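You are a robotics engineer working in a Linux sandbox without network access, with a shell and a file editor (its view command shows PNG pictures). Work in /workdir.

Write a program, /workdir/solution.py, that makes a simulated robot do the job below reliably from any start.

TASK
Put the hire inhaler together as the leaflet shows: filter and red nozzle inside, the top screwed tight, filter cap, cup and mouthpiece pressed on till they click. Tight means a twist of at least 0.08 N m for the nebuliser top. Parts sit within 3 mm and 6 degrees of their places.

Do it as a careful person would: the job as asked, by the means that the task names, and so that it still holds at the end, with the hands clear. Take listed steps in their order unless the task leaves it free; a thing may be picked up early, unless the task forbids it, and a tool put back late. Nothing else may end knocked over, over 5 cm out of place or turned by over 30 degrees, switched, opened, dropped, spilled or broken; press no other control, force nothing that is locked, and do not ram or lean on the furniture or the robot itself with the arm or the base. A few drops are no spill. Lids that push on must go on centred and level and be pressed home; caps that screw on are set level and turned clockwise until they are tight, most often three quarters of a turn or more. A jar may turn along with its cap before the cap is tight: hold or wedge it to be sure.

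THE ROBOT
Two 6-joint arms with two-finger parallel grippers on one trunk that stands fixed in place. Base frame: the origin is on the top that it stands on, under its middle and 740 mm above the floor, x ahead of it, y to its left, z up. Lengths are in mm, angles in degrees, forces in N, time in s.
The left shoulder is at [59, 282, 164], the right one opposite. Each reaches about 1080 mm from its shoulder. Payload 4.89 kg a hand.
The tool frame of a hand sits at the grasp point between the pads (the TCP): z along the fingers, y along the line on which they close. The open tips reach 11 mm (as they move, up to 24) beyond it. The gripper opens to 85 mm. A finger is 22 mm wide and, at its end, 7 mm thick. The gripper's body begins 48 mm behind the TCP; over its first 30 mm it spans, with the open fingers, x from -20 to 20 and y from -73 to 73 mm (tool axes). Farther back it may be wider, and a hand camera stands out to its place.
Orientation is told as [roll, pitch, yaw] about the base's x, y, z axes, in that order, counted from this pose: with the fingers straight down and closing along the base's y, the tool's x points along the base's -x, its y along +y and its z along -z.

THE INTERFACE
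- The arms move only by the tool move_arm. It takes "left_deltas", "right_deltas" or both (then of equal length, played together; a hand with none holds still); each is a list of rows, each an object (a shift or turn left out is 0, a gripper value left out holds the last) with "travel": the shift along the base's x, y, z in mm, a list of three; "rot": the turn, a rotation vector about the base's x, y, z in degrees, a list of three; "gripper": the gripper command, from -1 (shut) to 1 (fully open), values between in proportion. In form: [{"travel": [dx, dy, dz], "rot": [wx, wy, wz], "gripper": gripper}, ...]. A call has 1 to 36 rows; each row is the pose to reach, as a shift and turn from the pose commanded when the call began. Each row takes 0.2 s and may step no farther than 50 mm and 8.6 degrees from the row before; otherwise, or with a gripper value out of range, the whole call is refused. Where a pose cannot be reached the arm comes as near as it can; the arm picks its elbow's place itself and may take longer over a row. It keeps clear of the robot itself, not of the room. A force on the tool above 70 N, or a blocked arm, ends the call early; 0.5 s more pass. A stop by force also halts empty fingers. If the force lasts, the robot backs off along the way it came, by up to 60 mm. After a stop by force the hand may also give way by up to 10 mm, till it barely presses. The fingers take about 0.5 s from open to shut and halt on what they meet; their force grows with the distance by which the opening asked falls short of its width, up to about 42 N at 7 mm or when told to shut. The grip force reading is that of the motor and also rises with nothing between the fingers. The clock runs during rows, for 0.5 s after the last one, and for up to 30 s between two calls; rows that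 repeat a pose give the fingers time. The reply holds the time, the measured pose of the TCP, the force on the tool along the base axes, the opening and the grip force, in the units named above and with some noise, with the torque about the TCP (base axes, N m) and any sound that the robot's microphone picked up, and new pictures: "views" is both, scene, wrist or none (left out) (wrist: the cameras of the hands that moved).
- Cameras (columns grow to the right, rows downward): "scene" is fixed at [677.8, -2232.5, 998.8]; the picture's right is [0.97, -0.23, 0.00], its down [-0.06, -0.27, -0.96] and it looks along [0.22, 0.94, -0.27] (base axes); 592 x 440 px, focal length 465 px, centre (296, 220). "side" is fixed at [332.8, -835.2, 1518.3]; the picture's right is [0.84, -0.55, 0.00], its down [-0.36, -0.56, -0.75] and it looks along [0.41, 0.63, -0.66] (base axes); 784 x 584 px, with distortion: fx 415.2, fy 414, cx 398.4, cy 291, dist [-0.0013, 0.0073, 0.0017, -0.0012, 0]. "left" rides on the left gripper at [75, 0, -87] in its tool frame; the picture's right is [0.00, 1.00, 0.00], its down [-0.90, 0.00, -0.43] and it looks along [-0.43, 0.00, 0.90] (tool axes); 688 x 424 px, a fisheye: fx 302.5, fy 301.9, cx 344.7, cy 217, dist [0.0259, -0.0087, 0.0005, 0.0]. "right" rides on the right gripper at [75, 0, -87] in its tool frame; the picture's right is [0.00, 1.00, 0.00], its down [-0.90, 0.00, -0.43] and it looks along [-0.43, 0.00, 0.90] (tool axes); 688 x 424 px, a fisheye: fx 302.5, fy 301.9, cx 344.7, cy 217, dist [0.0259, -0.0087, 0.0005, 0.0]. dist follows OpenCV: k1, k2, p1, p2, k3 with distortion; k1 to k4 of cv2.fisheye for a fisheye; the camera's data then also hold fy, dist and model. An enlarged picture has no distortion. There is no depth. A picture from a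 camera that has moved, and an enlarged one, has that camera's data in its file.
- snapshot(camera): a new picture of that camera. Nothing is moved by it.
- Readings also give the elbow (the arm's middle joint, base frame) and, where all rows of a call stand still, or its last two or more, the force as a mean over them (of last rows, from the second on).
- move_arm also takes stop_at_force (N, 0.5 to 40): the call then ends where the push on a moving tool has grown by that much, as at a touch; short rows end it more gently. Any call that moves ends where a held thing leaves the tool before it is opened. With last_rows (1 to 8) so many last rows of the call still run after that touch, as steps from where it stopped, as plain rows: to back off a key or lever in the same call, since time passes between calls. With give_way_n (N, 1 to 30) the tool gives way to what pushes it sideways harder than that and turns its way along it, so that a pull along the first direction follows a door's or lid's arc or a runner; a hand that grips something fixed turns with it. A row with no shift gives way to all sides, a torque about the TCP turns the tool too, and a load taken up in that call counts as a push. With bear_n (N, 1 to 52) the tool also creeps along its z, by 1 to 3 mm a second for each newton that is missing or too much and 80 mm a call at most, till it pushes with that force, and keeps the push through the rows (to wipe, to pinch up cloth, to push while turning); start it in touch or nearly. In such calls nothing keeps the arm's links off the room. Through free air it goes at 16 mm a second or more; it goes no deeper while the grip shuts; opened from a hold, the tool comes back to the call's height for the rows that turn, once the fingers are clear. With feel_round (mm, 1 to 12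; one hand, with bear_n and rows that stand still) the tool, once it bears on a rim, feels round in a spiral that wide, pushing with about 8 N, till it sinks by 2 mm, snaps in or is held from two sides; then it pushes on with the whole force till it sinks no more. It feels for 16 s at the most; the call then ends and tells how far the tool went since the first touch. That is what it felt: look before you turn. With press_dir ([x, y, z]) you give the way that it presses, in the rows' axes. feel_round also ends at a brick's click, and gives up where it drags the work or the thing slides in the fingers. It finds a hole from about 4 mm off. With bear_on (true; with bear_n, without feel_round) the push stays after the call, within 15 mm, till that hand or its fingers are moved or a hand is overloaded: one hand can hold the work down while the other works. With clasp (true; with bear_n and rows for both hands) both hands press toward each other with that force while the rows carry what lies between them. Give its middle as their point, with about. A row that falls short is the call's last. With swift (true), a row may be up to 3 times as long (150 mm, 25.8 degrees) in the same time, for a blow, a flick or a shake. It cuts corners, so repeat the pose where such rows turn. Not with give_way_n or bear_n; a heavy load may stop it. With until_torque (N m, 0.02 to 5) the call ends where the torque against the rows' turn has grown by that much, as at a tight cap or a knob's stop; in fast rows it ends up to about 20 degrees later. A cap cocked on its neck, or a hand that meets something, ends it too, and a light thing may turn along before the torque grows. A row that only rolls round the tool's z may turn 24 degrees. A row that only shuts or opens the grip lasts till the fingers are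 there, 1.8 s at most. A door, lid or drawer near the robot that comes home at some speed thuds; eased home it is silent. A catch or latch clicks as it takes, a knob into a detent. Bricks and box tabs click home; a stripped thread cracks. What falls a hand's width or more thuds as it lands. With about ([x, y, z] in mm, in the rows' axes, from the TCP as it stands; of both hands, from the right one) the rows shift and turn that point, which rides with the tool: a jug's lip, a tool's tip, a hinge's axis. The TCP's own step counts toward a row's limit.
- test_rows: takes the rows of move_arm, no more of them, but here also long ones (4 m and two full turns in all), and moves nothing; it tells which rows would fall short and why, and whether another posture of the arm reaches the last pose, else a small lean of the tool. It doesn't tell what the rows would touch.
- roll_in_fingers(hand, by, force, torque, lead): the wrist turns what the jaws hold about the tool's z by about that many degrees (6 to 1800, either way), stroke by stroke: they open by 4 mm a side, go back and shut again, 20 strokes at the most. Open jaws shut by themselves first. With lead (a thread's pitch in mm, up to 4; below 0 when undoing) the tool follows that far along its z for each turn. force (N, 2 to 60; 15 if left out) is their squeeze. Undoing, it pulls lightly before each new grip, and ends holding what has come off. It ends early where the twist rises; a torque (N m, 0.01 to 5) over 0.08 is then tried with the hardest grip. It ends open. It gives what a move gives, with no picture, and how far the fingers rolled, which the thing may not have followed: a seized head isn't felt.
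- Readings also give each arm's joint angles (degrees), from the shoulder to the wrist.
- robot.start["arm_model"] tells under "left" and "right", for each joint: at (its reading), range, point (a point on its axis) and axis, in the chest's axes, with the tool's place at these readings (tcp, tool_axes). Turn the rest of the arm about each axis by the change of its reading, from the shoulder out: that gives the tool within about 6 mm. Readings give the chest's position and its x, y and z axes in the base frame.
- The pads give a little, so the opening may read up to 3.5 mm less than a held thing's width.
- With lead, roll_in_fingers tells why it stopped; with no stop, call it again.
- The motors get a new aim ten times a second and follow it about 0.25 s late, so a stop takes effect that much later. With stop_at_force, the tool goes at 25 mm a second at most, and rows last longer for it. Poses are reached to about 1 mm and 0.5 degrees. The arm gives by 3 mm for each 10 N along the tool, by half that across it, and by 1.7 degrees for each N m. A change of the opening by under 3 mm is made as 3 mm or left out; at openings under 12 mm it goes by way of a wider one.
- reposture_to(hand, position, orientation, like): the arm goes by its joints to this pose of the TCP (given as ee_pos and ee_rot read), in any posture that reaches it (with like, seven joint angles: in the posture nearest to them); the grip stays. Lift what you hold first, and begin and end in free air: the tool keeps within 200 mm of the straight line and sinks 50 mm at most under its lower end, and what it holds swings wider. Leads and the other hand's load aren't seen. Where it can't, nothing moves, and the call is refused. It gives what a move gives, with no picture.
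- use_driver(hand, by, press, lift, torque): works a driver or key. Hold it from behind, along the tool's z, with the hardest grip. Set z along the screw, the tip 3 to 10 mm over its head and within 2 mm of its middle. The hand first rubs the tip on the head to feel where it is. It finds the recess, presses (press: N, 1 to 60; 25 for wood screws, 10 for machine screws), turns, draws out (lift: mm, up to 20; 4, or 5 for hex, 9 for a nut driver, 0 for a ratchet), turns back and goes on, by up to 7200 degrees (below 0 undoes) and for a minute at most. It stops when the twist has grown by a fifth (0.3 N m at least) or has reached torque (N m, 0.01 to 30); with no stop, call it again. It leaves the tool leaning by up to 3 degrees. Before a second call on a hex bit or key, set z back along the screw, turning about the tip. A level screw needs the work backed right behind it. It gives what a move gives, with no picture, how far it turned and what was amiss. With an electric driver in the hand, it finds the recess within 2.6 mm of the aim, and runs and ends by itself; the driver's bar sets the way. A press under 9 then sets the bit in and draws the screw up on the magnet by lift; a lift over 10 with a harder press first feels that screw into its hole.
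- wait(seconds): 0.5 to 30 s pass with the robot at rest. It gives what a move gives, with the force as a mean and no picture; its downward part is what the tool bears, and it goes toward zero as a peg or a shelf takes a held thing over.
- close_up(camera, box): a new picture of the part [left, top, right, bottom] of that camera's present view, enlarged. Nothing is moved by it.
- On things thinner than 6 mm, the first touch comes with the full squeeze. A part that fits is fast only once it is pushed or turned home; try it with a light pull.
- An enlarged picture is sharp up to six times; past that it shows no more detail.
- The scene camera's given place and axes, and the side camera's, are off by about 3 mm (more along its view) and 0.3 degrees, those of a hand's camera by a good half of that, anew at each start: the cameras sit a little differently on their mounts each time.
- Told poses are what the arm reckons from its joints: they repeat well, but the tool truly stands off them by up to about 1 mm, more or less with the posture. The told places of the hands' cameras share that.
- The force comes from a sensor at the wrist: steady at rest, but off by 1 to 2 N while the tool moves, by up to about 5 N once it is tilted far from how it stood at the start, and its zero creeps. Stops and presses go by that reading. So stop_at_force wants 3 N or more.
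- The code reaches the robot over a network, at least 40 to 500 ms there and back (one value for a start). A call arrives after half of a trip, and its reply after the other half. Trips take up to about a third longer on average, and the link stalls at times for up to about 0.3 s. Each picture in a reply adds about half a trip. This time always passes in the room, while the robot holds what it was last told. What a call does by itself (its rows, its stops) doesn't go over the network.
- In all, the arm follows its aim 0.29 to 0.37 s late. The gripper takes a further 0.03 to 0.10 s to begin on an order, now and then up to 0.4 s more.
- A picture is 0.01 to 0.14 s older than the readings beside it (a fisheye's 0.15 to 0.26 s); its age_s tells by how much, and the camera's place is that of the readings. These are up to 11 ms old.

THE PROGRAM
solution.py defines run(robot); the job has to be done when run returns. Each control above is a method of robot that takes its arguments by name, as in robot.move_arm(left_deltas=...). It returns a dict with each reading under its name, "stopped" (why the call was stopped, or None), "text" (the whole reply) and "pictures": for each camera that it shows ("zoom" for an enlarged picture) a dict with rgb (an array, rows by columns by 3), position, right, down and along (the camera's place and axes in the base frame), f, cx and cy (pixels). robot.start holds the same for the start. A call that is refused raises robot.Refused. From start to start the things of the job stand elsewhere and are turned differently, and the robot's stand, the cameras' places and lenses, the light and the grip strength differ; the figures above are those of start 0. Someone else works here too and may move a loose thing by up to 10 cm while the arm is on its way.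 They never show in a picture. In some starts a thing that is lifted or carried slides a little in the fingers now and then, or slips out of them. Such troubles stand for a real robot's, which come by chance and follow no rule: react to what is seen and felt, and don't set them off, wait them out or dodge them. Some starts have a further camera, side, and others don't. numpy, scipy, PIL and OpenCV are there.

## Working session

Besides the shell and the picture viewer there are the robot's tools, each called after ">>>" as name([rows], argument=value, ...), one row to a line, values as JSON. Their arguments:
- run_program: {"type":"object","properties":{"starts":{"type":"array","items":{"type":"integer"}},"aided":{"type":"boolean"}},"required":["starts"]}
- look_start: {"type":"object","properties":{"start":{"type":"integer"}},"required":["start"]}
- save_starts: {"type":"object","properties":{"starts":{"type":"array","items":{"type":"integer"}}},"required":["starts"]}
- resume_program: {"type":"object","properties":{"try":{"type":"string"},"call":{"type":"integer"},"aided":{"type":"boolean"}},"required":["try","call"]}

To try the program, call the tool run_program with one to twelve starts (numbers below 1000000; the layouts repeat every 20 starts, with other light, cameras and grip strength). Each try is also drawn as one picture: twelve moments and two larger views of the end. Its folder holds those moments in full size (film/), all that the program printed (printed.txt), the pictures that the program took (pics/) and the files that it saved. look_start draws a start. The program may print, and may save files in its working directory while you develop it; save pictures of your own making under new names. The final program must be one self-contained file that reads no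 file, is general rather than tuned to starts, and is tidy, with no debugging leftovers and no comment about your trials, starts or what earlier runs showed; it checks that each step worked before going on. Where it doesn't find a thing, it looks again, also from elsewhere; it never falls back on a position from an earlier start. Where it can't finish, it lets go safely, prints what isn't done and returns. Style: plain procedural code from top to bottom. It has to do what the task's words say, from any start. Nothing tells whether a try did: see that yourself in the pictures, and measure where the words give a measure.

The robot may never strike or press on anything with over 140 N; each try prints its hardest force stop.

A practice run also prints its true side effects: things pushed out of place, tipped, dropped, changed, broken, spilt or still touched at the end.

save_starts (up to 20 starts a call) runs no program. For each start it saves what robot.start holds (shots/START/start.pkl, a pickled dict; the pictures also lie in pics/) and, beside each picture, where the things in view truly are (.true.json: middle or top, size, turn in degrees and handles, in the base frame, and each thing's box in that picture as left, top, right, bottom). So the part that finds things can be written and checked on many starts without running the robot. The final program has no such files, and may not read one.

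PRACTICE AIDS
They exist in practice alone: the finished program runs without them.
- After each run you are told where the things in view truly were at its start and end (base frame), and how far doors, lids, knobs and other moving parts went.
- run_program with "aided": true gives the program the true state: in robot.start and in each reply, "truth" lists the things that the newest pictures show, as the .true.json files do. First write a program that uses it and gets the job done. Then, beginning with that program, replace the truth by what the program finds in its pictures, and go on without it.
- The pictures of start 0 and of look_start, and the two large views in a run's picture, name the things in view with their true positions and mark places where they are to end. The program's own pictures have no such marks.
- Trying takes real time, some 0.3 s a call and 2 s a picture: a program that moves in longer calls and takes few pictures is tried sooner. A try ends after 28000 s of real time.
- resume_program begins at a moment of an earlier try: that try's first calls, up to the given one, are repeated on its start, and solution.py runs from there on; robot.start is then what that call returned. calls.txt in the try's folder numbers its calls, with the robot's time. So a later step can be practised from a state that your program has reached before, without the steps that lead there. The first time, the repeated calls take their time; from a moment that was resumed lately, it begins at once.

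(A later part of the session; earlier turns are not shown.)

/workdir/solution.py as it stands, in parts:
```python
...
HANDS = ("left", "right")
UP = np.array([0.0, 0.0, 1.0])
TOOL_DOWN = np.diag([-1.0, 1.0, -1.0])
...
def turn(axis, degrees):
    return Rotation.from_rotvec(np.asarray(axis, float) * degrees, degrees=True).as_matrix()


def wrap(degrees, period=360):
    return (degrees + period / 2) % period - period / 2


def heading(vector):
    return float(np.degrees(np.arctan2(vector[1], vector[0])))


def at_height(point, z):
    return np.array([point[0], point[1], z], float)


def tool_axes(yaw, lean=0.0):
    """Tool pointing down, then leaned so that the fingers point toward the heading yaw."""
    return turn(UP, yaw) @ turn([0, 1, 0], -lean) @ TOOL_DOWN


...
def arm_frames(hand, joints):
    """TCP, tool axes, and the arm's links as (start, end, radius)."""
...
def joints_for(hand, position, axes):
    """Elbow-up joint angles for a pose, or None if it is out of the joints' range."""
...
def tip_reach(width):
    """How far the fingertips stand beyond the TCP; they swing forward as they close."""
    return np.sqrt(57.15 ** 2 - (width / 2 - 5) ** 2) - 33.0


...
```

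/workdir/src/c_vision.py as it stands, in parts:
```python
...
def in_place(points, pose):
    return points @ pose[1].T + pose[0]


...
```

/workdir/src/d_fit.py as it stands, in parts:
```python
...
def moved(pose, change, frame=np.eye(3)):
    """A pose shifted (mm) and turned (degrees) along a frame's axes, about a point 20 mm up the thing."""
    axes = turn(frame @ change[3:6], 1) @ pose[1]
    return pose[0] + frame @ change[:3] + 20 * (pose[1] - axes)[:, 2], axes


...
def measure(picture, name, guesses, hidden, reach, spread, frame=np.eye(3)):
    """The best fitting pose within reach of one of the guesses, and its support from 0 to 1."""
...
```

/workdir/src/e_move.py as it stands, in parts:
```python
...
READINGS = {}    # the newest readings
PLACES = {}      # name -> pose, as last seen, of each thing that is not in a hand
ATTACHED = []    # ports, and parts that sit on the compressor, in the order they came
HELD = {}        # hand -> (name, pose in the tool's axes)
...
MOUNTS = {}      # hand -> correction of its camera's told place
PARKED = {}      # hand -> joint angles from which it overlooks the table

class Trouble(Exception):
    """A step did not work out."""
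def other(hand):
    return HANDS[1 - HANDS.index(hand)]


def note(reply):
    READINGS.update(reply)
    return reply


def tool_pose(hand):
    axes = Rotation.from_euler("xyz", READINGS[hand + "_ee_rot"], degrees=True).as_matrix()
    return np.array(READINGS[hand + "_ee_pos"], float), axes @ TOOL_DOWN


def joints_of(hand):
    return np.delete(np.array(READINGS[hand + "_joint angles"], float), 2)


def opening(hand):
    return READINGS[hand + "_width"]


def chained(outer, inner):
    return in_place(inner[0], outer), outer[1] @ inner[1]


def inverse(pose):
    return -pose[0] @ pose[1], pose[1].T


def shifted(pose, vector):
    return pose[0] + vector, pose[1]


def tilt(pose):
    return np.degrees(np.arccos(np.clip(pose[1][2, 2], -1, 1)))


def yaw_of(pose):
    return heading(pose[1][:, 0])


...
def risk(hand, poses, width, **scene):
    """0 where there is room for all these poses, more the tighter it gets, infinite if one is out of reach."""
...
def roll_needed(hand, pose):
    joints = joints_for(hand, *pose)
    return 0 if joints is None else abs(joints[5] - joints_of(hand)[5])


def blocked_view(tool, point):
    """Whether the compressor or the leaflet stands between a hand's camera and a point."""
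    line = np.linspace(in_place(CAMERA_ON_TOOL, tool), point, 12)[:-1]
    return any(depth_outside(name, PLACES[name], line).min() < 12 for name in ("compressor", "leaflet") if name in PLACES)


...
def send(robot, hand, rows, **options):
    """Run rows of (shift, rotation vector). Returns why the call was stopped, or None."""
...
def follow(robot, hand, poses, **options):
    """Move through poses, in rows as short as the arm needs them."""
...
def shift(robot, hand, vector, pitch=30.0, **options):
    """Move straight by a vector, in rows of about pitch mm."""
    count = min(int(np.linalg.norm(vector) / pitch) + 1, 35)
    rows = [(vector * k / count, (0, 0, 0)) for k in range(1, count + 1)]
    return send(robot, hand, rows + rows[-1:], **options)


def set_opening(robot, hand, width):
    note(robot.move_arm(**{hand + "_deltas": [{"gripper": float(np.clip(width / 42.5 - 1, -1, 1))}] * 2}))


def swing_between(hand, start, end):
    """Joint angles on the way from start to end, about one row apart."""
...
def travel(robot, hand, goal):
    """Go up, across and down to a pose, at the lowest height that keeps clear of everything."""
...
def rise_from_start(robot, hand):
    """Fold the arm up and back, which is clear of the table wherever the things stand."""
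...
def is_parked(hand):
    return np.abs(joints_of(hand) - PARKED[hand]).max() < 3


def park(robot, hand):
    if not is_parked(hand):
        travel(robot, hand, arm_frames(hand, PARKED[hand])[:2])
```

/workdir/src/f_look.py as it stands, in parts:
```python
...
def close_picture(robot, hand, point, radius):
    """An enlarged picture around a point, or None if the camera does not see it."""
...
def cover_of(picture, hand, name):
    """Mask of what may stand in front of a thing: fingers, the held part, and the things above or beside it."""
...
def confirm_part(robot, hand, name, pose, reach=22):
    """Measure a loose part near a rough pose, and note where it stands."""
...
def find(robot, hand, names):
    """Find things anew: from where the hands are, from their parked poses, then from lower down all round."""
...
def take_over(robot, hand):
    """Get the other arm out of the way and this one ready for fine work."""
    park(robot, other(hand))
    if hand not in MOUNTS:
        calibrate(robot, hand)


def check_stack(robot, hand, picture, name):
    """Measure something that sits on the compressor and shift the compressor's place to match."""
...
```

```bash
cd /workdir; python3 - <<'E'
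s=open('src/e_move.py').read()
s=s.replace('''PARKED = {} ''','''SOUNDS = []      # what the microphone has picked up since the present part was taken
PARKED = {} ''')
s=s.replace('''    READINGS.update(reply)
    return reply''','''    READINGS.update(reply)
    SOUNDS.extend(line for line in reply["text"].splitlines() if line.startswith("heard"))
    return reply''')
open('src/e_move.py','w').write(s)
E
cat > src/g_job.py <<'E'


# ---------------------------------------------------------------- picking and fitting a part

def at_port(name):
    """What already stands at the port where a part belongs."""
    port = PARTS[name]["port"]
    return [n for n in ATTACHED if n == port or n in PARTS and PARTS[n]["port"] == port]


def plan_seat(hand, load):
    """(cost, pose) for hovering with a held part just above its place and a little past it, so that both show."""
    name, in_tool = load
    part, options = PARTS[name], []
    foot = at_height(PLACES[part["port"]][0], part["seat"])
    for yaw in range(0, 360, part.get("period", 10)):
        seat = chained((foot, PLACES["compressor"][1] @ turn(UP, yaw)), inverse(in_tool))
        hover = shifted(seat, (part["mouth"] - part["seat"] + 10) * UP - 30 * at_height(seat[1][:, 0], 0))
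        cost = risk(hand, [seat, hover], part["width"] + 14, ignore=[name, *at_port(name)], other_joints=PARKED[other(hand)])
        options.append((cost + 0.3 * roll_needed(hand, hover), hover))
    return min(options, key=lambda option: option[0])


def plan_pick(name):
    """The hand and the grasp that leave most room, both here and where the part goes."""
    part, pose, options = PARTS[name], PLACES[name], []
    for hand in HANDS:
        grasps = []
        for yaw in (90, 270) if name == "mouthpiece" else range(0, 360, 10):
            grasp = pose[0] + (part["grip"] + tip_reach(part["width"])) * UP, tool_axes(yaw_of(pose) + yaw)
            hover = shifted(grasp, (part["height"] - part["grip"] + 20) * UP)
            cost = risk(hand, [grasp, hover], part["width"] + 18, ignore=[name], other_joints=PARKED[other(hand)])
            cost += 300 * blocked_view(hover, pose[0]) + 0.3 * roll_needed(hand, hover)
            grasps.append((cost + 100 * is_parked(hand) + 200 * (hand not in MOUNTS), hand, grasp, hover))
        for cost, *choice in sorted(grasps, key=lambda g: g[0])[:12 if "period" in part else 1]:
            options.append((cost + plan_seat(hand, (name, chained(inverse(choice[1]), pose)))[0], *choice))
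    cost, *choice = min(options, key=lambda option: option[0])
    if cost == np.inf:
        raise Trouble(f"the {name} is out of reach")
    return choice


def hover_over(robot, name):
    """Bring a hand over a part until it is seen where it was expected. Returns the hand and the grasp."""
    for _ in range(5):
        hand, grasp, hover = plan_pick(name)
        expected = PLACES[name]
        take_over(robot, hand)
        set_opening(robot, hand, PARTS[name]["width"] + 18)
        travel(robot, hand, hover)
        if not confirm_part(robot, hand, name, expected, 14):
            find(robot, hand, [name])
            continue
        error = PLACES[name][0] - expected[0]
        askew = name == "mouthpiece" and abs(wrap(yaw_of(PLACES[name]) - yaw_of(expected))) > 4
        if np.linalg.norm(error) < 6 and not askew:
            return hand, shifted(grasp, error)
    raise Trouble(f"the {name} could not be measured")


def pick(robot, name):
    hand, grasp = hover_over(robot, name)
    width = PARTS[name]["width"]
    shift(robot, hand, at_height(grasp[0] - tool_pose(hand)[0], -8))
    if shift(robot, hand, grasp[0] - tool_pose(hand)[0], 4, stop_at_force=6):
        raise Trouble(f"the fingers met something beside the {name}")
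    set_opening(robot, hand, 0)
    if abs(opening(hand) - width) > 2.5:
        set_opening(robot, hand, width + 18)
        raise Trouble(f"the fingers did not get the {name}")
    HELD[hand] = name, chained(inverse(tool_pose(hand)), PLACES.pop(name))
    SOUNDS.clear()
    shift(robot, hand, 25 * UP, 10)
    return hand


def measure_held(robot, hand, picture):
    """Measure how the part sits between the pads; it may have slid or swung."""
    (name, in_tool), tool = HELD[hand], tool_pose(hand)
    expected = chained(tool, in_tool)
    guesses = [moved(expected, np.array([0, 0, z, 0, swing, 0]), tool[1]) for z in (0, 6) for swing in (0, -8, 8, -16, 16)]
    spread = (3, 0.3, 2, 0.3, 3, 2 * ("period" in PARTS[name]))
    seen, support = measure(picture, name, guesses, cover_of(picture, hand, name), 9, spread, tool[1])
    if support < SEEN:
        raise Trouble(f"the {name} could not be made out in the fingers")
    HELD[hand] = name, chained(inverse(tool), seen)


def held_pose(hand):
    return chained(tool_pose(hand), HELD[hand][1])


def clicked():
    return any("snap" in sound or "click" in sound for sound in SOUNDS)


def press(robot, hand, depth, limit, home=-np.inf):
    """Push down by depth at most, till a new click or the force limit; with the TCP under home, 15 N will do.

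    Sideways forces are eased off on the way. Returns the TCP's height under load.
    """
    note(robot.wait(seconds=0.5))
    rest, lowest, had_clicked = np.array(READINGS[hand + "_mean force"]), tool_pose(hand)[0][2] - depth, clicked()
    shift(robot, hand, -depth * UP, 1.5, stop_at_force=4)
    force, step = np.zeros(3), 0.0
    for _ in range(25):
        send(robot, hand, [(at_height(0.12 * force * (np.hypot(*force[:2]) > 3), -step), (0, 0, 0))] * 3)
        force, height = READINGS[hand + "_mean force"] - rest, tool_pose(hand)[0][2]
        if clicked() != had_clicked or force[2] > (15 if height < home else limit) or height < lowest + 0.5:
            break
        step = min(2.5, 0.3 * (limit + 3 - force[2]))
    shift(robot, hand, 0.3 * max(force[2] - 2, 0) * UP)
    return height


def set_in(robot, hand):
    """Carry the held part to its place, line it up, start it in and let go."""
    name = HELD[hand][0]
    part = PARTS[name]
    for _ in range(6):
        travel(robot, hand, plan_seat(hand, HELD[hand])[1])
        target = at_height(PLACES[part["port"]][0], part["mouth"])
        picture = close_picture(robot, hand, (target + in_place(part["height"] * UP, held_pose(hand))) / 2, 48)
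        measure_held(robot, hand, picture)
        twist = wrap(yaw_of(held_pose(hand)) - yaw_of(PLACES["compressor"]), part["period"]) if "period" in part else 0
        if not check_stack(robot, hand, picture, part["onto"]) or tilt(held_pose(hand)) > 2 or abs(twist) > 2.5:
            continue
        for above in (7, 3):
            shift(robot, hand, at_height(PLACES[part["port"]][0], part["mouth"] + above) - held_pose(hand)[0])
        foot = held_pose(hand)[0][2]
        start = tool_pose(hand)[0][2]
        foot -= start - press(robot, hand, foot - part["seat"] + 2, 6 if name in ("nozzle", "top") else 22)
        if foot < part["entered"]:
            PLACES[name] = at_height(PLACES[part["port"]][0], foot), turn(UP, yaw_of(held_pose(hand)))
            ATTACHED.append(name)
            del HELD[hand]
            set_opening(robot, hand, part["width"] + 14)
            return
        shift(robot, hand, (part["mouth"] + 10 - foot) * UP, 8)
    raise Trouble(f"the {name} would not go in")


def over_stack(robot, hand, height, width):
    """Stand the hand upright over the newest part, with the TCP at a height, turned as little as there is room for."""
    name = ATTACHED[-1]
    poses = [(at_height(PLACES[name][0], height), tool_axes(yaw_of(tool_pose(hand)) + yaw)) for yaw in range(0, 360, 10)]
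    travel(robot, hand, min(poses, key=lambda p: risk(hand, [p], width, ignore=at_port(name)) + roll_needed(hand, p)))


def press_home(robot, hand, name):
    """Press a part down with the fingertips, on its rim if it is the cup, and feel how high it then stands."""
    part = PARTS[name]
    width = 22 if name == "cup" else 0
    home = part["seat"] + part["height"] + tip_reach(width)
    must_click = name in ("cap", "cup", "mouthpiece")
    above = PLACES[name][0][2] - part["seat"] + 8
    shift(robot, hand, max(home + above - tool_pose(hand)[0][2], 0) * UP, 15)
    over_stack(robot, hand, home + above, width)
    set_opening(robot, hand, width)
    height = press(robot, hand, above + 4, 55, -np.inf if must_click and not clicked() else home + 1.2)
    shift(robot, hand, 20 * UP)
    if abs(height - home) > 2.5 or must_click and not clicked():
        raise Trouble(f"the {name} has not gone home")
    PLACES[name] = at_height(PLACES[name][0], part["seat"]), PLACES[name][1]


# ---------------------------------------------------------------- screwing the top on

SCREW_HEIGHT = 144.5    # of the TCP, with the pads on the top's band and clear of a hand that holds the cup


def plan_strokes(hand, **scene):
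    """(cost, first yaw, degrees) of the best clockwise stroke for a hand that stands on the top."""
    position = at_height(PLACES["top"][0], SCREW_HEIGHT)
    poses = [(position, tool_axes(yaw)) for yaw in range(0, 360, 10)]
    risks = [risk(hand, [pose], 56, ignore=at_port("top"), **scene) for pose in poses]
    rolls = [joints_for(hand, *pose)[5] if r < np.inf else 0 for pose, r in zip(poses, risks)]
    return min((max(risks[k - j] for j in range(steps + 1)) - 12 * steps, 10 * k, 10 * steps)
               for k in range(36) for steps in range(3, 17) if abs(rolls[k] - rolls[k - steps]) < 10 * steps + 15)


def screw(robot, hand, degrees):
    """Turn the top clockwise, stroke by stroke. Returns the twist it ended at, or 0 if it turned freely."""
    _, yaw, stroke = plan_strokes(hand)
    grip = at_height(PLACES["top"][0], SCREW_HEIGHT), tool_axes(yaw)
    for _ in range(-(-degrees // stroke)):
        way = swing_between(hand, joints_of(hand), joints_for(hand, *grip))
        if follow(robot, hand, [arm_frames(hand, joints)[:2] for joints in way[:-1]] + [grip]):
            raise Trouble("the hand met something beside the top")
        set_opening(robot, hand, 39.5)
        if abs(opening(hand) - PARTS["top"]["width"]) > 3:
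            raise Trouble("the fingers did not get the top")
        rest, twist = READINGS[hand + "_moment"][2], 0
        rows = [(-(1.2 + angle / 120) * UP, -angle * UP) for angle in np.arange(0, stroke + 1, 5)]
        if send(robot, hand, rows, until_torque=0.14):
            for _ in range(8):
                twist = READINGS[hand + "_moment"][2] - rest
                if twist > 0.2:
                    break
                send(robot, hand, [((0, 0, 0), -0.8 * UP)] * 3)
        set_opening(robot, hand, 56)
        if twist > 0.14:
            return twist
    return 0


def plan_hold():
    """The hand, with its grip and its way in, that can hold the cup from the side while the other one turns."""
    options = []
    for hand in HANDS:
        for yaw in range(0, 360, 10):
            axes = tool_axes(yaw, 70)
            hold = at_height(PLACES["cup"][0], 96) - 10 * axes[:, 2], axes
            before = shifted(hold, -65 * axes[:, 2])
            cost = risk(hand, [hold, before], 60, ignore=at_port("top"), other_joints=PARKED[other(hand)])
            options.append((cost, hand, hold, before))
    options = [(cost + plan_strokes(other(hand), other_joints=joints_for(hand, *hold))[0], hand, hold, before)
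               for cost, hand, hold, before in sorted(options, key=lambda option: option[0])[:16] if cost < np.inf]
    cost, *choice = min(options, key=lambda option: option[0], default=[np.inf])
    if cost == np.inf:
        raise Trouble("the cup cannot be held from any side")
    return choice


def tighten(robot):
    """Hold the cup with one hand and turn the top tight with the other."""
    holder, hold, before = plan_hold()
    turner = other(holder)
    park(robot, turner)
    set_opening(robot, holder, 60)
    travel(robot, holder, before)
    if not check_stack(robot, holder, close_picture(robot, holder, at_height(hold[0], 120), 55), "top"):
        raise Trouble("the compressor has moved")
    try:
        if shift(robot, holder, hold[0] - tool_pose(holder)[0], 4.5, stop_at_force=7):
            raise Trouble("the hand met something beside the cup")
        set_opening(robot, holder, 27)
        if abs(opening(holder) - PARTS["cup"]["width"]) > 3:
            raise Trouble("the fingers did not get the cup")
        set_opening(robot, turner, 56)
        travel(robot, turner, (at_height(PLACES["top"][0], SCREW_HEIGHT + 50), tool_axes(plan_strokes(turner)[1])))
        if shift(robot, turner, at_height(PLACES["top"][0], SCREW_HEIGHT) - tool_pose(turner)[0], 4, stop_at_force=7):
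            raise Trouble("the hand met something beside the top")
        if not screw(robot, turner, 900):
            raise Trouble("the top does not get tight")
    finally:
        set_opening(robot, turner, 56)
        shift(robot, turner, max(SCREW_HEIGHT + 60 - tool_pose(turner)[0][2], 0) * UP, 20)
        park(robot, turner)
        set_opening(robot, holder, 60)
        shift(robot, holder, before[0] - tool_pose(holder)[0], 20)
    PLACES["top"] = at_height(PLACES["top"][0], PARTS["top"]["seat"]), PLACES["top"][1]


# ---------------------------------------------------------------- the job

def fit_part(robot, name):
    """One try at a part, from wherever the last try ended."""
    hand = next(iter(HELD), None) or next((h for h in HANDS if not is_parked(h)), HANDS[0])
    if name not in ATTACHED:
        if not HELD:
            hand = pick(robot, name)
        set_in(robot, hand)
        if name == "top":
            screw(robot, hand, 480)
            PLACES["top"] = at_height(PLACES["top"][0], 116.5), PLACES["top"][1]
            shift(robot, hand, 45 * UP, 15)
    if name == "top":
        tighten(robot)
    else:
        press_home(robot, hand, name)


def back_off(robot):
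    """After trouble: forget a part that is gone from the fingers and raise the hands a little."""
    for hand in HANDS:
        if hand in HELD and abs(opening(hand) - PARTS[HELD[hand][0]]["width"]) > 3:
            name = HELD.pop(hand)[0]
            shift(robot, hand, 50 * UP, 15)
            set_opening(robot, hand, 85)
            find(robot, hand, [name])
        elif tool_pose(hand)[0][2] < 260:
            shift(robot, hand, 50 * UP, 15)


def run(robot):
    note(robot.start)
    PLACES.update({"compressor": (np.array([0, 0, -1000.0]), np.eye(3))})
    PLACES.update({port: (in_place(offset, PLACES["compressor"]), np.eye(3)) for port, offset in PORTS.items()})
    ATTACHED.extend(PORTS)
    to_do = list(PARTS)
    try:
        for hand in HANDS:
            rise_from_start(robot, hand)
        find(robot, HANDS[0], ["compressor", "leaflet", "top", "cup", "nozzle", "mouthpiece", "cap", "filter"])
        troubles = 0
        while to_do:
            try:
                fit_part(robot, to_do[0])
                to_do, troubles = to_do[1:], 0
            except Trouble as why:
                troubles += 1
                if troubles > 3:
                    raise
                print(f"Trying again: {why}.")
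                back_off(robot)
    except Trouble as why:
        print(f"Stopping: {why}. Not done: {', '.join(to_do)}.")
    for hand in HANDS:
        park(robot, hand)
E
cat > overlay.py <<'E'


# ================================================================ DEV OVERLAY
import pickle, time, traceback
np.set_printoptions(precision=1, suppress=True, linewidth=200)
_LOG = []; _TRUE = {}
_N = {'inhaler compressor':'compressor','air filter':'filter','nozzle insert':'nozzle','filter cap':'cap','medicine cup':'cup','nebuliser top':'top','mouthpiece':'mouthpiece','leaflet':'leaflet'}
def _t(): return f"[{_R.n:3d} {READINGS.get('time_s',0):5.0f}s]"
class _Robot:
    def __init__(s, r): s.r = r; s.start = r.start; s.Refused = r.Refused; s.n = 0
    def __getattr__(s, k):
        def call(**kw):
            s.n += 1
            r = getattr(s.r, k)(**kw)
            for t in r.get('truth') or []:
                n = _N.get(t['name'])
                if n and t['centre'][0] < 800:
                    v = (*t['centre'], t['yaw'], t['tilt'])
                    if n in _TRUE and np.abs(np.subtract(v, _TRUE[n])).max() > 0.5: print(_t(), '      TRUE', n, v)
                    _TRUE[n] = v
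            for c, p in (r.get('pictures') or {}).items():
                q = {a: b for a, b in p.items() if a != 'rgb'}
                q.update(jpg=cv2.imencode('.jpg', p['rgb'], [cv2.IMWRITE_JPEG_QUALITY, 97, cv2.IMWRITE_JPEG_SAMPLING_FACTOR, cv2.IMWRITE_JPEG_SAMPLING_FACTOR_444])[1], call=s.n, hand=kw.get('camera'), truth=dict(_TRUE), fits=[],
                         state=pickle.dumps(dict(READINGS={a: b for a, b in READINGS.items() if a not in ('pictures', 'truth')}, PLACES=PLACES, ATTACHED=ATTACHED, HELD=HELD, MOUNTS=MOUNTS, PARKED=PARKED)))
                p['index'] = len(_LOG); _LOG.append(q)
            heard = [l for l in r['text'].splitlines() if l.startswith('heard')]
            if heard or (r.get('stopped') and 'as much as was asked' not in r['stopped']): print(_t(), '   **', k, heard, r.get('stopped'))
            return r
        return call
def _wrap(name, show):
    f = globals()[name]
    def g(*a, **k):
        r = f(*a, **k); show(r, *a, **k); return r
    globals()[name] = g
def _measure(r, picture, name, guesses, *a):
    _LOG[picture['index']]['fits'].append((name, r[0], r[1], guesses[0], a[1:]))
    if _VERBOSE or r[1] < 0.75: print(_t(), f"   pic {picture['index']} {name} {r[0][0]} d {r[0][0]-guesses[0][0]} yaw {yaw_of(r[0]):.1f} tilt {tilt(r[0]):.1f} sup {r[1]:.2f}")
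_VERBOSE = False
_wrap('measure', _measure)
_wrap('calibrate', lambda r, robot, hand: print(_t(), 'calibrated', hand, MOUNTS[hand].round(2).tolist(), PLACES['compressor'][0], round(yaw_of(PLACES['compressor']), 1)))
_wrap('find_in_view', lambda r, robot, names: print(_t(), 'found', ' '.join(f"{n} {PLACES[n][0][:2].round().tolist()} {yaw_of(PLACES[n]):.0f}/{tilt(PLACES[n]):.0f}" for n in names if n not in r), 'MISSING' * bool(r), *r))
_wrap('pick', lambda r, robot, name: print(_t(), 'picked', name, r, f"yaw {yaw_of(tool_pose(r))+180:.0f} w {opening(r)}"))
def _held(r, robot, hand, picture):
    n, p = HELD[hand]; print(_t(), '   held', n, p[0] - [0, 0, PARTS[n]['grip'] + tip_reach(PARTS[n]['width'])], f"tilt {tilt(held_pose(hand)):.1f} tool {tilt((0, tool_pose(hand)[1] @ TOOL_DOWN)):.1f} sup {_LOG[-1]['fits'][-1][2]:.2f}")
_wrap('measure_held', _held)
_F = []
_wrap('send', lambda r, robot, hand, rows, **k: _F.append((tool_pose(hand)[0][2], *READINGS[hand + '_wrist_force'], READINGS[hand + '_moment'][2], r)))
_press = press
def press(robot, hand, *a):
    _F.clear(); r = _press(robot, hand, *a)
    base = (held_pose(hand)[0][2] - tool_pose(hand)[0][2]) if hand in HELD else -tip_reach(opening(hand)) - PARTS[ATTACHED[-1]]['height']
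    print(_t(), '   press', 'grip' if hand in HELD else 'tips', ' '.join(f"{f[0]+base:.1f}:{f[3]:.0f}" + (f"({np.hypot(f[1],f[2]):.0f})" if np.hypot(f[1], f[2]) > 4 else '') for f in _F[1:-1])); return r
_screw = screw
def screw(robot, hand, d):
    _F.clear(); r = _screw(robot, hand, d)
    print(_t(), '   screw', hand, plan_strokes(hand), round(r, 2), ' '.join(f"{f[3]:.0f}N/{f[4]:.2f}{'!' * bool(f[5])}" for f in _F)); return r
_wrap('plan_hold', lambda r: print(_t(), '   hold', r[0], round(heading(r[1][1][:, 2])), round(risk(r[0], r[1:], 60, ignore=at_port('top'), other_joints=PARKED[other(r[0])]))))
_run = run
def run(robot):
    global _R
    _R = _Robot(robot); t = time.time()
    try: _run(_R)
    except Exception: print(traceback.format_exc())
    print(_t(), 'END', f"cpu {time.process_time():.0f} real {time.time()-t:.0f}")
    pickle.dump(_LOG, open('log.pkl', 'wb'))
E
cat > build.sh <<'E'
cd /workdir; if [ "$1" = final ]; then cat src/*.py > solution.py; else cat src/*.py overlay.py > solution.py; fi; python3 -m py_compile solution.py && wc -l solution.py
E
sh build.sh; sed -i 's/^_VERBOSE = False/_VERBOSE = True/' solution.py
```

```text
1232 solution.py
```

>>> run_program(starts=[0], aided=true)

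```text
start 0: the program ran to its end; ended at 296 s after 209 calls; force stops 0; side effects: ih filter cap is still touched; picture: runs/014_start0/film.png
truly, at the start (base frame, mm): inhaler compressor middle [313.0, 61.0, 43.0], turned 63.0 degrees; air filter middle [263.0, -152.0, 10.0], turned 19.0 degrees; nozzle insert middle [113.0, -125.0, 23.0], turned 41.0 degrees; filter cap middle [201.0, -12.0, 12.0], turned 38.0 degrees; medicine cup middle [465.0, 30.0, 25.0], turned 15.0 degrees; nebuliser top middle [382.0, 222.0, 21.0], turned 64.0 degrees; mouthpiece middle [480.0, 320.0, 19.0], turned 76.0 degrees; leaflet middle [271.0, 305.0, 133.0], turned 47.0 degrees
truly, at the end (base frame, mm): inhaler compressor middle [369.0, 99.0, 43.0], turned 60.0 degrees; air filter middle [344.0, 56.0, 90.0], turned 28.0 degrees; nozzle insert middle [113.0, -125.0, 23.0], turned 41.0 degrees; filter cap middle [322.0, 15.0, 115.0], turned 60.0 degrees; medicine cup middle [465.0, 30.0, 25.0], turned 15.0 degrees; nebuliser top middle [382.0, 222.0, 21.0], turned 64.0 degrees; mouthpiece middle [480.0, 320.0, 19.0], turned 76.0 degrees; leaflet middle [271.0, 305.0, 133.0], turned 47.0 degrees
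1229, in run
    try: _run(_R)
         ~~~~^^^^
  File "solution.py", line 1156, in run
    fit_part(robot, to_do[0])
    ~~~~~~~~^^^^^^^^^^^^^^^^^
  File "solution.py", line 1120, in fit_part
    set_in(robot, hand)
    ~~~~~~^^^^^^^^^^^^^
  File "solution.py", line 983, in set_in
    if not check_stack(robot, hand, picture, part["onto"]) or tilt(held_pose(hand)) > 2 or abs(twist) > 2.5:
           ~~~~~~~~~~~^^^^^^^^^^^^^^^^^^^^^^^^^^^^^^^^^^^^
  File "solution.py", line 856, in check_stack
    find(robot, hand, ["compressor"])
    ~~~~^^^^^^^^^^^^^^^^^^^^^^^^^^^^^
  File "solution.py", line 782, in find
    names = find_in_view(robot, names)
  File "solution.py", line 1200, in g
    r = f(*a, **k); show(r, *a, **k); return r
  File "solution.py", line 771, in find_in_view
    found = any(confirm_compressor(robot, hand, pose) for hand in nearest)
  File "solution.py", line 771, in <genexpr>
    found = any(confirm_compressor(robot, hand, pose) for hand in nearest)
                ~~~~~~~~~~~~~~~~~~^^^^^^^^^^^^^^^^^^^
  File "solution.py", line 736, in confirm_compressor
    fits = [measure(picture, name, [PLACES[name]], cover_of(picture, hand, name), 14, (3, 3, 0, 0, 0, 0))
            ~~~~~~~^^^^^^^^^^^^^^^^^^^^^^^^^^^^^^^^^^^^^^^^^^^^^^^^^^^^^^^^^^^^^^^^^^^^^^^^^^^^^^^^^^^^^^
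  File "solution.py", line 1200, in g
    r = f(*a, **k); show(r, *a, **k); return r
  File "solution.py", line 442, in measure
    slid = sorted((slid_into_place(picture, name, guess, hidden, reach, frame) for guess in guesses), key=lambda s: -s[1])
  File "solution.py", line 442, in <genexpr>
    slid = sorted((slid_into_place(picture, name, guess, hidden, reach, frame) for guess in guesses), key=lambda s: -s[1])
                   ~~~~~~~~~~~~~~~^^^^^^^^^^^^^^^^^^^^^^^^^^^^^^^^^^^^^^^^^^^^
  File "solution.py", line 433, in slid_into_place
    slopes = np.linalg.norm(sampled(image, spots + 2 * normals[::2]) - sampled(image, spots - 2 * normals[::2]), axis=2)
                            ~~~~~~~^^^^^^^^^^^^^^^^^^^^^^^^^^^^^^^^^
  File "solution.py", line 372, in sampled
    return cv2.remap(image, (pixels - 0.5).astype(np.float32), None, cv2.INTER_LINEAR, borderMode=cv2.BORDER_REPLICATE)
           ~~~~~~~~~^^^^^^^^^^^^^^^^^^^^^^^^^^^^^^^^^^^^^^^^^^^^^^^^^^^^^^^^^^^^^^^^^^^^^^^^^^^^^^^^^^^^^^^^^^^^^^^^^^^
cv2.error: OpenCV(4.12.0) /io/opencv/modules/imgproc/src/imgwarp.cpp:1703: error: (-215:Assertion failed) !_map1.empty() in function 'remap'


[209   296s] END cpu 15 real 425
```

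```bash
cd /workdir; head -130 runs/014_start0/printed.txt | cut -c1-220
```

```text
[  8    16s]    pic 2 filter port [287.6  16.8  74. ] d [-2.8  1.2  0. ] yaw 62.8 tilt 0.0 sup 1.00
[  8    16s]    pic 2 air port [328.3  95.2  74. ] d [-2.3  1.4  0. ] yaw 62.8 tilt 0.0 sup 1.00
[ 10    18s]    pic 3 top [379.6 220.8   0. ] d [-0.7  0.3  0. ] yaw 0.0 tilt 0.0 sup 0.99
[ 12    20s]    pic 4 cup [462.3  27.8   0. ] d [-1.1 -1.7  0. ] yaw 0.0 tilt 0.0 sup 0.87
[ 14    22s]    pic 5 nozzle [ 115.1 -126.7    0. ] d [ 3.1 -2.4  0. ] yaw 0.0 tilt 0.0 sup 0.99
[ 16    25s]    pic 6 mouthpiece [469.4 320.8   0. ] d [-6.7 -1.5  0. ] yaw 75.9 tilt 0.0 sup 0.99
[ 18    27s]    pic 7 cap [202.7 -14.4   0. ] d [ 0.2 -1.6  0. ] yaw 38.3 tilt 0.0 sup 1.00
[ 20    29s]    pic 8 filter [ 264.6 -154.1    0. ] d [0.5 0.5 0. ] yaw 0.0 tilt 0.0 sup 1.00
[ 20    29s] found compressor [310.0, 60.0] 63/0 leaflet [270.0, 304.0] 47/0 top [380.0, 221.0] 0/0 cup [462.0, 28.0] 0/0 nozzle [115.0, -127.0] 0/0 mouthpiece [469.0, 321.0] 76/0 cap [203.0, -14.0] 38/0 filter [265.0, -
[ 23    36s]    pic 9 filter port [290.   20.2  75. ] d [2.3 3.2 1. ] yaw 62.6 tilt 0.0 sup 0.94
[ 23    36s]    pic 9 air port [330.7  98.1  75.2] d [2.5 3.  1.2] yaw 62.6 tilt 0.0 sup 0.89
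[ 26    42s]    pic 10 filter port [288.2  19.   75.5] d [0.5 2.1 1.5] yaw 62.6 tilt 0.0 sup 0.93
[ 26    42s]    pic 10 air port [328.8  97.2  76.2] d [0.5 2.2 2.2] yaw 62.6 tilt 0.0 sup 0.82
[ 29    48s]    pic 11 filter port [289.8  17.6  75.3] d [2.2 0.7 1.3] yaw 62.6 tilt 0.0 sup 0.92
[ 29    48s]    pic 11 air port [330.5  95.8  74.7] d [2.3 0.7 0.7] yaw 62.6 tilt 0.0 sup 0.98
[ 29    48s] calibrated left [0.98, -0.3, 0.99, 0.03, 0.1, 0.03] [311.8  61.5   0. ] 62.5
[ 31    51s]       TRUE compressor (369.0, 99.0, 43.0, 60.0, 0)
[ 34    59s]    pic 12 filter [ 261.9 -151.1    0. ] d [-2.6  3.   0. ] yaw 0.0 tilt 0.0 sup 0.97
[ 38    65s]       TRUE filter (263.0, -151.0, 35.0, 19.0, 0)
[ 38    67s] picked filter left yaw 210 w 13.7
[ 39    67s]       TRUE filter (268.0, -1.0, 104.0, 31.0, 0)
[ 41    71s]    pic 13 filter [267.2  -1.   94.1] d [-0.5 -0.1 -0.2] yaw 12.4 tilt 0.5 sup 1.00
[ 41    71s]    held filter [ 0.1 -0.2 -0. ] tilt 0.5 tool 0.5 sup 1.00
[ 41    71s]    pic 13 filter port [283.6  26.3  74. ] d [-6.   7.5  0. ] yaw 62.5 tilt 0.0 sup 0.01
[ 46    75s]    pic 16 filter port [368.5  56.2  74. ] d [-16.1 -12.6   0. ] yaw 148.3 tilt 0.0 sup 0.22
[ 46    75s]    pic 16 air port [321.7 111.   74. ] d [11.9 -4.   0. ] yaw 148.3 tilt 0.0 sup 0.40
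[ 46    75s]    pic 16 filter port [310.5 105.1  74. ] d [  7.6 -14.2   0. ] yaw -31.7 tilt 0.0 sup 0.23
[ 46    75s]    pic 16 air port [371.5  60.4  74. ] d [ -6.3 -12.6   0. ] yaw -31.7 tilt 0.0 sup 0.10
[ 49    78s]    pic 17 filter port [-121.9 -263.5   74. ] d [  1.9 -11.1   0. ] yaw -7.3 tilt 0.0 sup 0.01
[ 49    78s]    pic 17 air port [ -40.5 -266.5   74. ] d [-4.  -2.9  0. ] yaw -7.3 tilt 0.0 sup 0.05
[ 49    78s]    pic 17 filter port [ -23.4 -266.2   74. ] d [ 5.2 -1.6  0. ] yaw 172.7 tilt 0.0 sup 0.02
[ 49    78s]    pic 17 air port [-109.6 -267.5   74. ] d [  6.3 -14.1   0. ] yaw 172.7 tilt 0.0 sup 0.00
[ 52    81s]    pic 18 filter port [377.6  38.9  74. ] d [5.5 4.  0. ] yaw 51.5 tilt 0.0 sup 0.30
[ 52    81s]    pic 18 air port [414.  110.9  74. ] d [-12.9   7.1   0. ] yaw 51.5 tilt 0.0 sup 0.42
[ 52    81s]    pic 18 filter port [424.  108.7  74. ] d [-7.9 -1.4  0. ] yaw -128.5 tilt 0.0 sup 0.26
[ 52    81s]    pic 18 air port [372.3  45.9  74. ] d [-4.8  4.7  0. ] yaw -128.5 tilt 0.0 sup 0.27
[ 52    81s] found  MISSING compressor
[ 53    81s]       TRUE filter (231.0, 261.0, 582.0, 81.0, 5)
[ 57    89s]    pic 21 filter port [343.8  57.1  74. ] d [-3.8  2.8  0. ] yaw 60.0 tilt 0.0 sup 1.00
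[ 57    89s]    pic 21 air port [388.4 133.   74. ] d [-3.2  2.5  0. ] yaw 60.0 tilt 0.0 sup 1.00
[ 57    89s] found compressor [368.0, 98.0] 60/0 
[ 58    89s]       TRUE filter (330.0, 31.0, 105.0, 48.0, 0)
[ 59    95s]       TRUE filter (331.0, 31.0, 105.0, 48.0, 0)
[ 60    96s]    pic 22 filter [328.4  29.6  89.2] d [-1.  -1.7 -5.1] yaw 29.4 tilt 8.5 sup 1.00
[ 60    96s]    held filter [-1.8 -0.2  5. ] tilt 8.5 tool 0.1 sup 1.00
[ 60    96s]    pic 22 filter port [343.9  58.1  74. ] d [0.1 1.  0. ] yaw 59.6 tilt 0.0 sup 0.85
[ 61    96s]       TRUE filter (336.0, 34.0, 109.0, 58.0, 8)
[ 63   100s]    pic 23 filter [332.8  29.7  93.7] d [ 0.1 -0.1 -0.2] yaw 39.2 tilt 0.4 sup 0.96
[ 63   100s]    held filter [-1.9 -0.1  5.3] tilt 0.4 tool 8.5 sup 0.96
[ 63   100s]    pic 23 filter port [343.8  58.2  74. ] d [-0.1  0.1  0. ] yaw 59.6 tilt 0.0 sup 0.91
[ 64   100s]       TRUE filter (346.0, 63.0, 106.0, 58.0, 8)
[ 65   102s]       TRUE filter (346.0, 63.0, 103.0, 58.0, 8)
[ 67   104s]       TRUE filter (347.0, 63.0, 95.0, 58.0, 8)
[ 72   113s]       TRUE filter (347.0, 62.0, 95.0, 58.0, 7)
[ 73   114s]       TRUE filter (347.0, 62.0, 95.0, 58.0, 6)
[ 73   116s]    press grip 79.5:-0 79.5:5 79.5:13 79.5:18(4) 79.3:22
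[ 74   116s]       TRUE filter (344.0, 55.0, 89.0, 44.0, 46)
[ 79   124s]       TRUE filter (344.0, 55.0, 89.0, 43.0, 50)
[ 80   126s]       TRUE filter (343.0, 55.0, 89.0, 58.0, 47)
[ 81   128s]       TRUE filter (343.0, 55.0, 89.0, 57.0, 48)
[ 82   129s]       TRUE filter (343.0, 55.0, 89.0, 56.0, 51)
[ 83   131s]       TRUE filter (344.0, 55.0, 90.0, 29.0, 75)
[ 84   132s]       TRUE filter (344.0, 55.0, 90.0, 26.0, 76)
[ 85   134s]       TRUE filter (344.0, 54.0, 90.0, 11.0, 81)
[ 86   136s]       TRUE filter (343.0, 54.0, 91.0, -18.0, 88)
[ 88   138s]       TRUE filter (343.0, 54.0, 91.0, -20.0, 88)
[ 92   145s]       TRUE filter (343.0, 54.0, 91.0, -7.0, 89)
[ 92   146s]    press tips 80.0:-1 79.6:4 79.4:11 77.8:12 77.7:17 77.2:23(5) 76.6:28(8) 76.6:34(6) 76.6:39(5) 76.5:46 76.5:51(4) 76.5:56
[ 93   146s]       TRUE filter (344.0, 55.0, 89.0, 39.0, 70)
[ 97   153s]    pic 24 cap [199.6 -11.2   0. ] d [-3.1  3.2  0. ] yaw 38.3 tilt 0.0 sup 1.00
[101   159s]       TRUE cap (201.0, -12.0, 37.0, 38.0, 0)
[101   161s] picked cap left yaw 218 w 27.6
[102   161s]       TRUE cap (330.0, 32.0, 117.0, 59.0, 0)
[104   165s]    pic 25 cap [329.4  33.1 105.6] d [0.5 0.4 0.5] yaw 59.3 tilt 0.7 sup 0.98
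[104   165s]    held cap [ 0.8 -0.4 -0.6] tilt 0.7 tool 0.3 sup 0.98
[104   165s]    pic 25 filter port [343.9  58.3  74. ] d [0.1 0.1 0. ] yaw 59.6 tilt 0.0 sup 0.75
[105   165s]       TRUE cap (345.0, 57.0, 113.0, 59.0, 0)
[106   167s]       TRUE cap (345.0, 57.0, 110.0, 59.0, 0)
[108   169s]       TRUE filter (344.0, 55.0, 90.0, 41.0, 69)
[108   169s]       TRUE cap (344.0, 56.0, 107.0, 59.0, 0)
[109   171s]       TRUE filter (344.0, 56.0, 90.0, 42.0, 68)
[109   171s]       TRUE cap (344.0, 57.0, 107.0, 59.0, 0)
[110   173s]       TRUE filter (344.0, 56.0, 89.0, 38.0, 71)
[110   173s]       TRUE cap (344.0, 56.0, 106.0, 59.0, 0)
[111   174s]       TRUE filter (344.0, 56.0, 89.0, 38.0, 72)
[111   174s]       TRUE cap (344.0, 56.0, 105.0, 59.0, 1)
[112   176s]       TRUE filter (344.0, 56.0, 89.0, 40.0, 71)
[112   176s]       TRUE cap (344.0, 56.0, 104.0, 59.0, 1)
[113   177s]       TRUE filter (344.0, 55.0, 89.0, 42.0, 71)
[113   177s]       TRUE cap (344.0, 55.0, 104.0, 59.0, 1)
[114   179s]       TRUE filter (344.0, 55.0, 89.0, 45.0, 69)
[114   179s]       TRUE cap (344.0, 56.0, 104.0, 59.0, 2)
[115   180s]       TRUE filter (344.0, 55.0, 89.0, 47.0, 69)
[115   180s]       TRUE cap (344.0, 55.0, 104.0, 59.0, 2)
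[115   182s]    press grip 95.4:1 94.1:4 92.7:8(4) 92.5:13 92.3:18 92.1:23(4)
[116   182s]       TRUE cap (344.0, 56.0, 114.0, 59.0, 2)
[117   183s]       TRUE cap (329.0, 32.0, 117.0, 60.0, 2)
[119   186s]    pic 26 cap [328.5  32.1 104.5] d [ 0.2 -0.4 -0.1] yaw 59.8 tilt 1.4 sup 0.98
[119   186s]    held cap [ 0.5 -0.  -0.4] tilt 1.4 tool 0.5 sup 0.98
[119   186s]    pic 26 filter port [344.1  58.4  74. ] d [0.2 0.1 0. ] yaw 59.6 tilt 0.0 sup 0.71
[120   186s]       TRUE cap (345.0, 58.0, 114.0, 60.0, 2)
[121   188s]       TRUE cap (345.0, 58.0, 110.0, 60.0, 2)
[123   191s]       TRUE filter (344.0, 56.0, 90.0, 58.0, 77)
[123   191s]       TRUE cap (345.0, 58.0, 108.0, 60.0, 2)
[124   193s]       TRUE filter (344.0, 56.0, 90.0, 23.0, 80)
[125   194s]       TRUE filter (344.0, 56.0, 90.0, 16.0, 81)
[125   194s]       TRUE cap (344.0, 57.0, 106.0, 60.0, 2)
[126   196s]       TRUE cap (344.0, 57.0, 105.0, 60.0, 2)
[127   197s]       TRUE filter (344.0, 56.0, 90.0, 16.0, 80)
[128   199s]       TRUE filter (344.0, 56.0, 90.0, 17.0, 79)
[129   200s]       TRUE filter (344.0, 56.0, 89.0, 21.0, 77)
[129   200s]       TRUE cap (344.0, 57.0, 105.0, 60.0, 3)
[130   202s]       TRUE filter (344.0, 56.0, 90.0, 23.0, 77)
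[130   202s]       TRUE cap (344.0, 57.0, 105.0, 60.0, 4)
[130   203s]    press grip 95.9:-0 93.8:2 93.3:7 93.2:13 93.0:18 92.6:22(5)
[131   203s]       TRUE filter (344.0, 56.0, 90.0, 28.0, 76)
[131   203s]       TRUE cap (344.0, 57.0, 114.0, 60.0, 4)
[132   205s]       TRUE cap (329.0, 32.0, 117.0, 59.0, 2)
[134   208s]    pic 27 cap [327.8  32.6 105.1] d [-0.7 -0.6  0.4] yaw 59.3 tilt 1.7 sup 0.98
[134   208s]    held cap [-0.3 -0.3 -0.8] tilt 1.7 tool 1.1 sup 0.98
[134   208s]    pic 27 filter port [342.6  55.6  74. ] d [-1.6 -2.7  0. ] yaw 59.6 tilt 0.0 sup 0.39
[139   212s]    pic 30 filter port [-111.1 -260.3   74. ] d [11.1 -8.   0. ] yaw -11.0 tilt 0.0 sup 0.02
[139   212s]    pic 30 air port [ -31.2 -266.8   74. ] d [4.7 2.3 0. ] yaw -11.0 tilt 0.0 sup 0.02
[139   212s]    pic 30 filter port [ -29.9 -284.6   74. ] d [ -1.9 -14.    0. ] yaw 169.0 tilt 0.0 sup 0.03
[139   212s]    pic 30 air port [-117.1 -253.4   74. ] d [-2.7  0.4  0. ] yaw 169.0 tilt 0.0 sup 0.01
[141   214s]    pic 31 filter port [378.9  49.6  74. ] d [ -4.4 -17.7   0. ] yaw 149.7 tilt 0.0 sup 0.24
[141   214s]    pic 31 air port [304.4 128.8  74. ] d [-3.1 17.1  0. ] yaw 149.7 tilt 0.0 sup 0.18
[141   214s]    pic 31 filter port [285.9 108.4  74. ] d [-14.6  -7.4   0. ] yaw -30.3 tilt 0.0 sup 0.19
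[141   214s]    pic 31 air port [370.6  56.5  74. ] d [ -5.8 -14.8   0. ] yaw -30.3 tilt 0.0 sup 0.39
[143   216s]    pic 32 filter port [381.7  78.5  74. ] d [-1.7 11.2  0. ] yaw 149.7 tilt 0.0 sup 0.42
```

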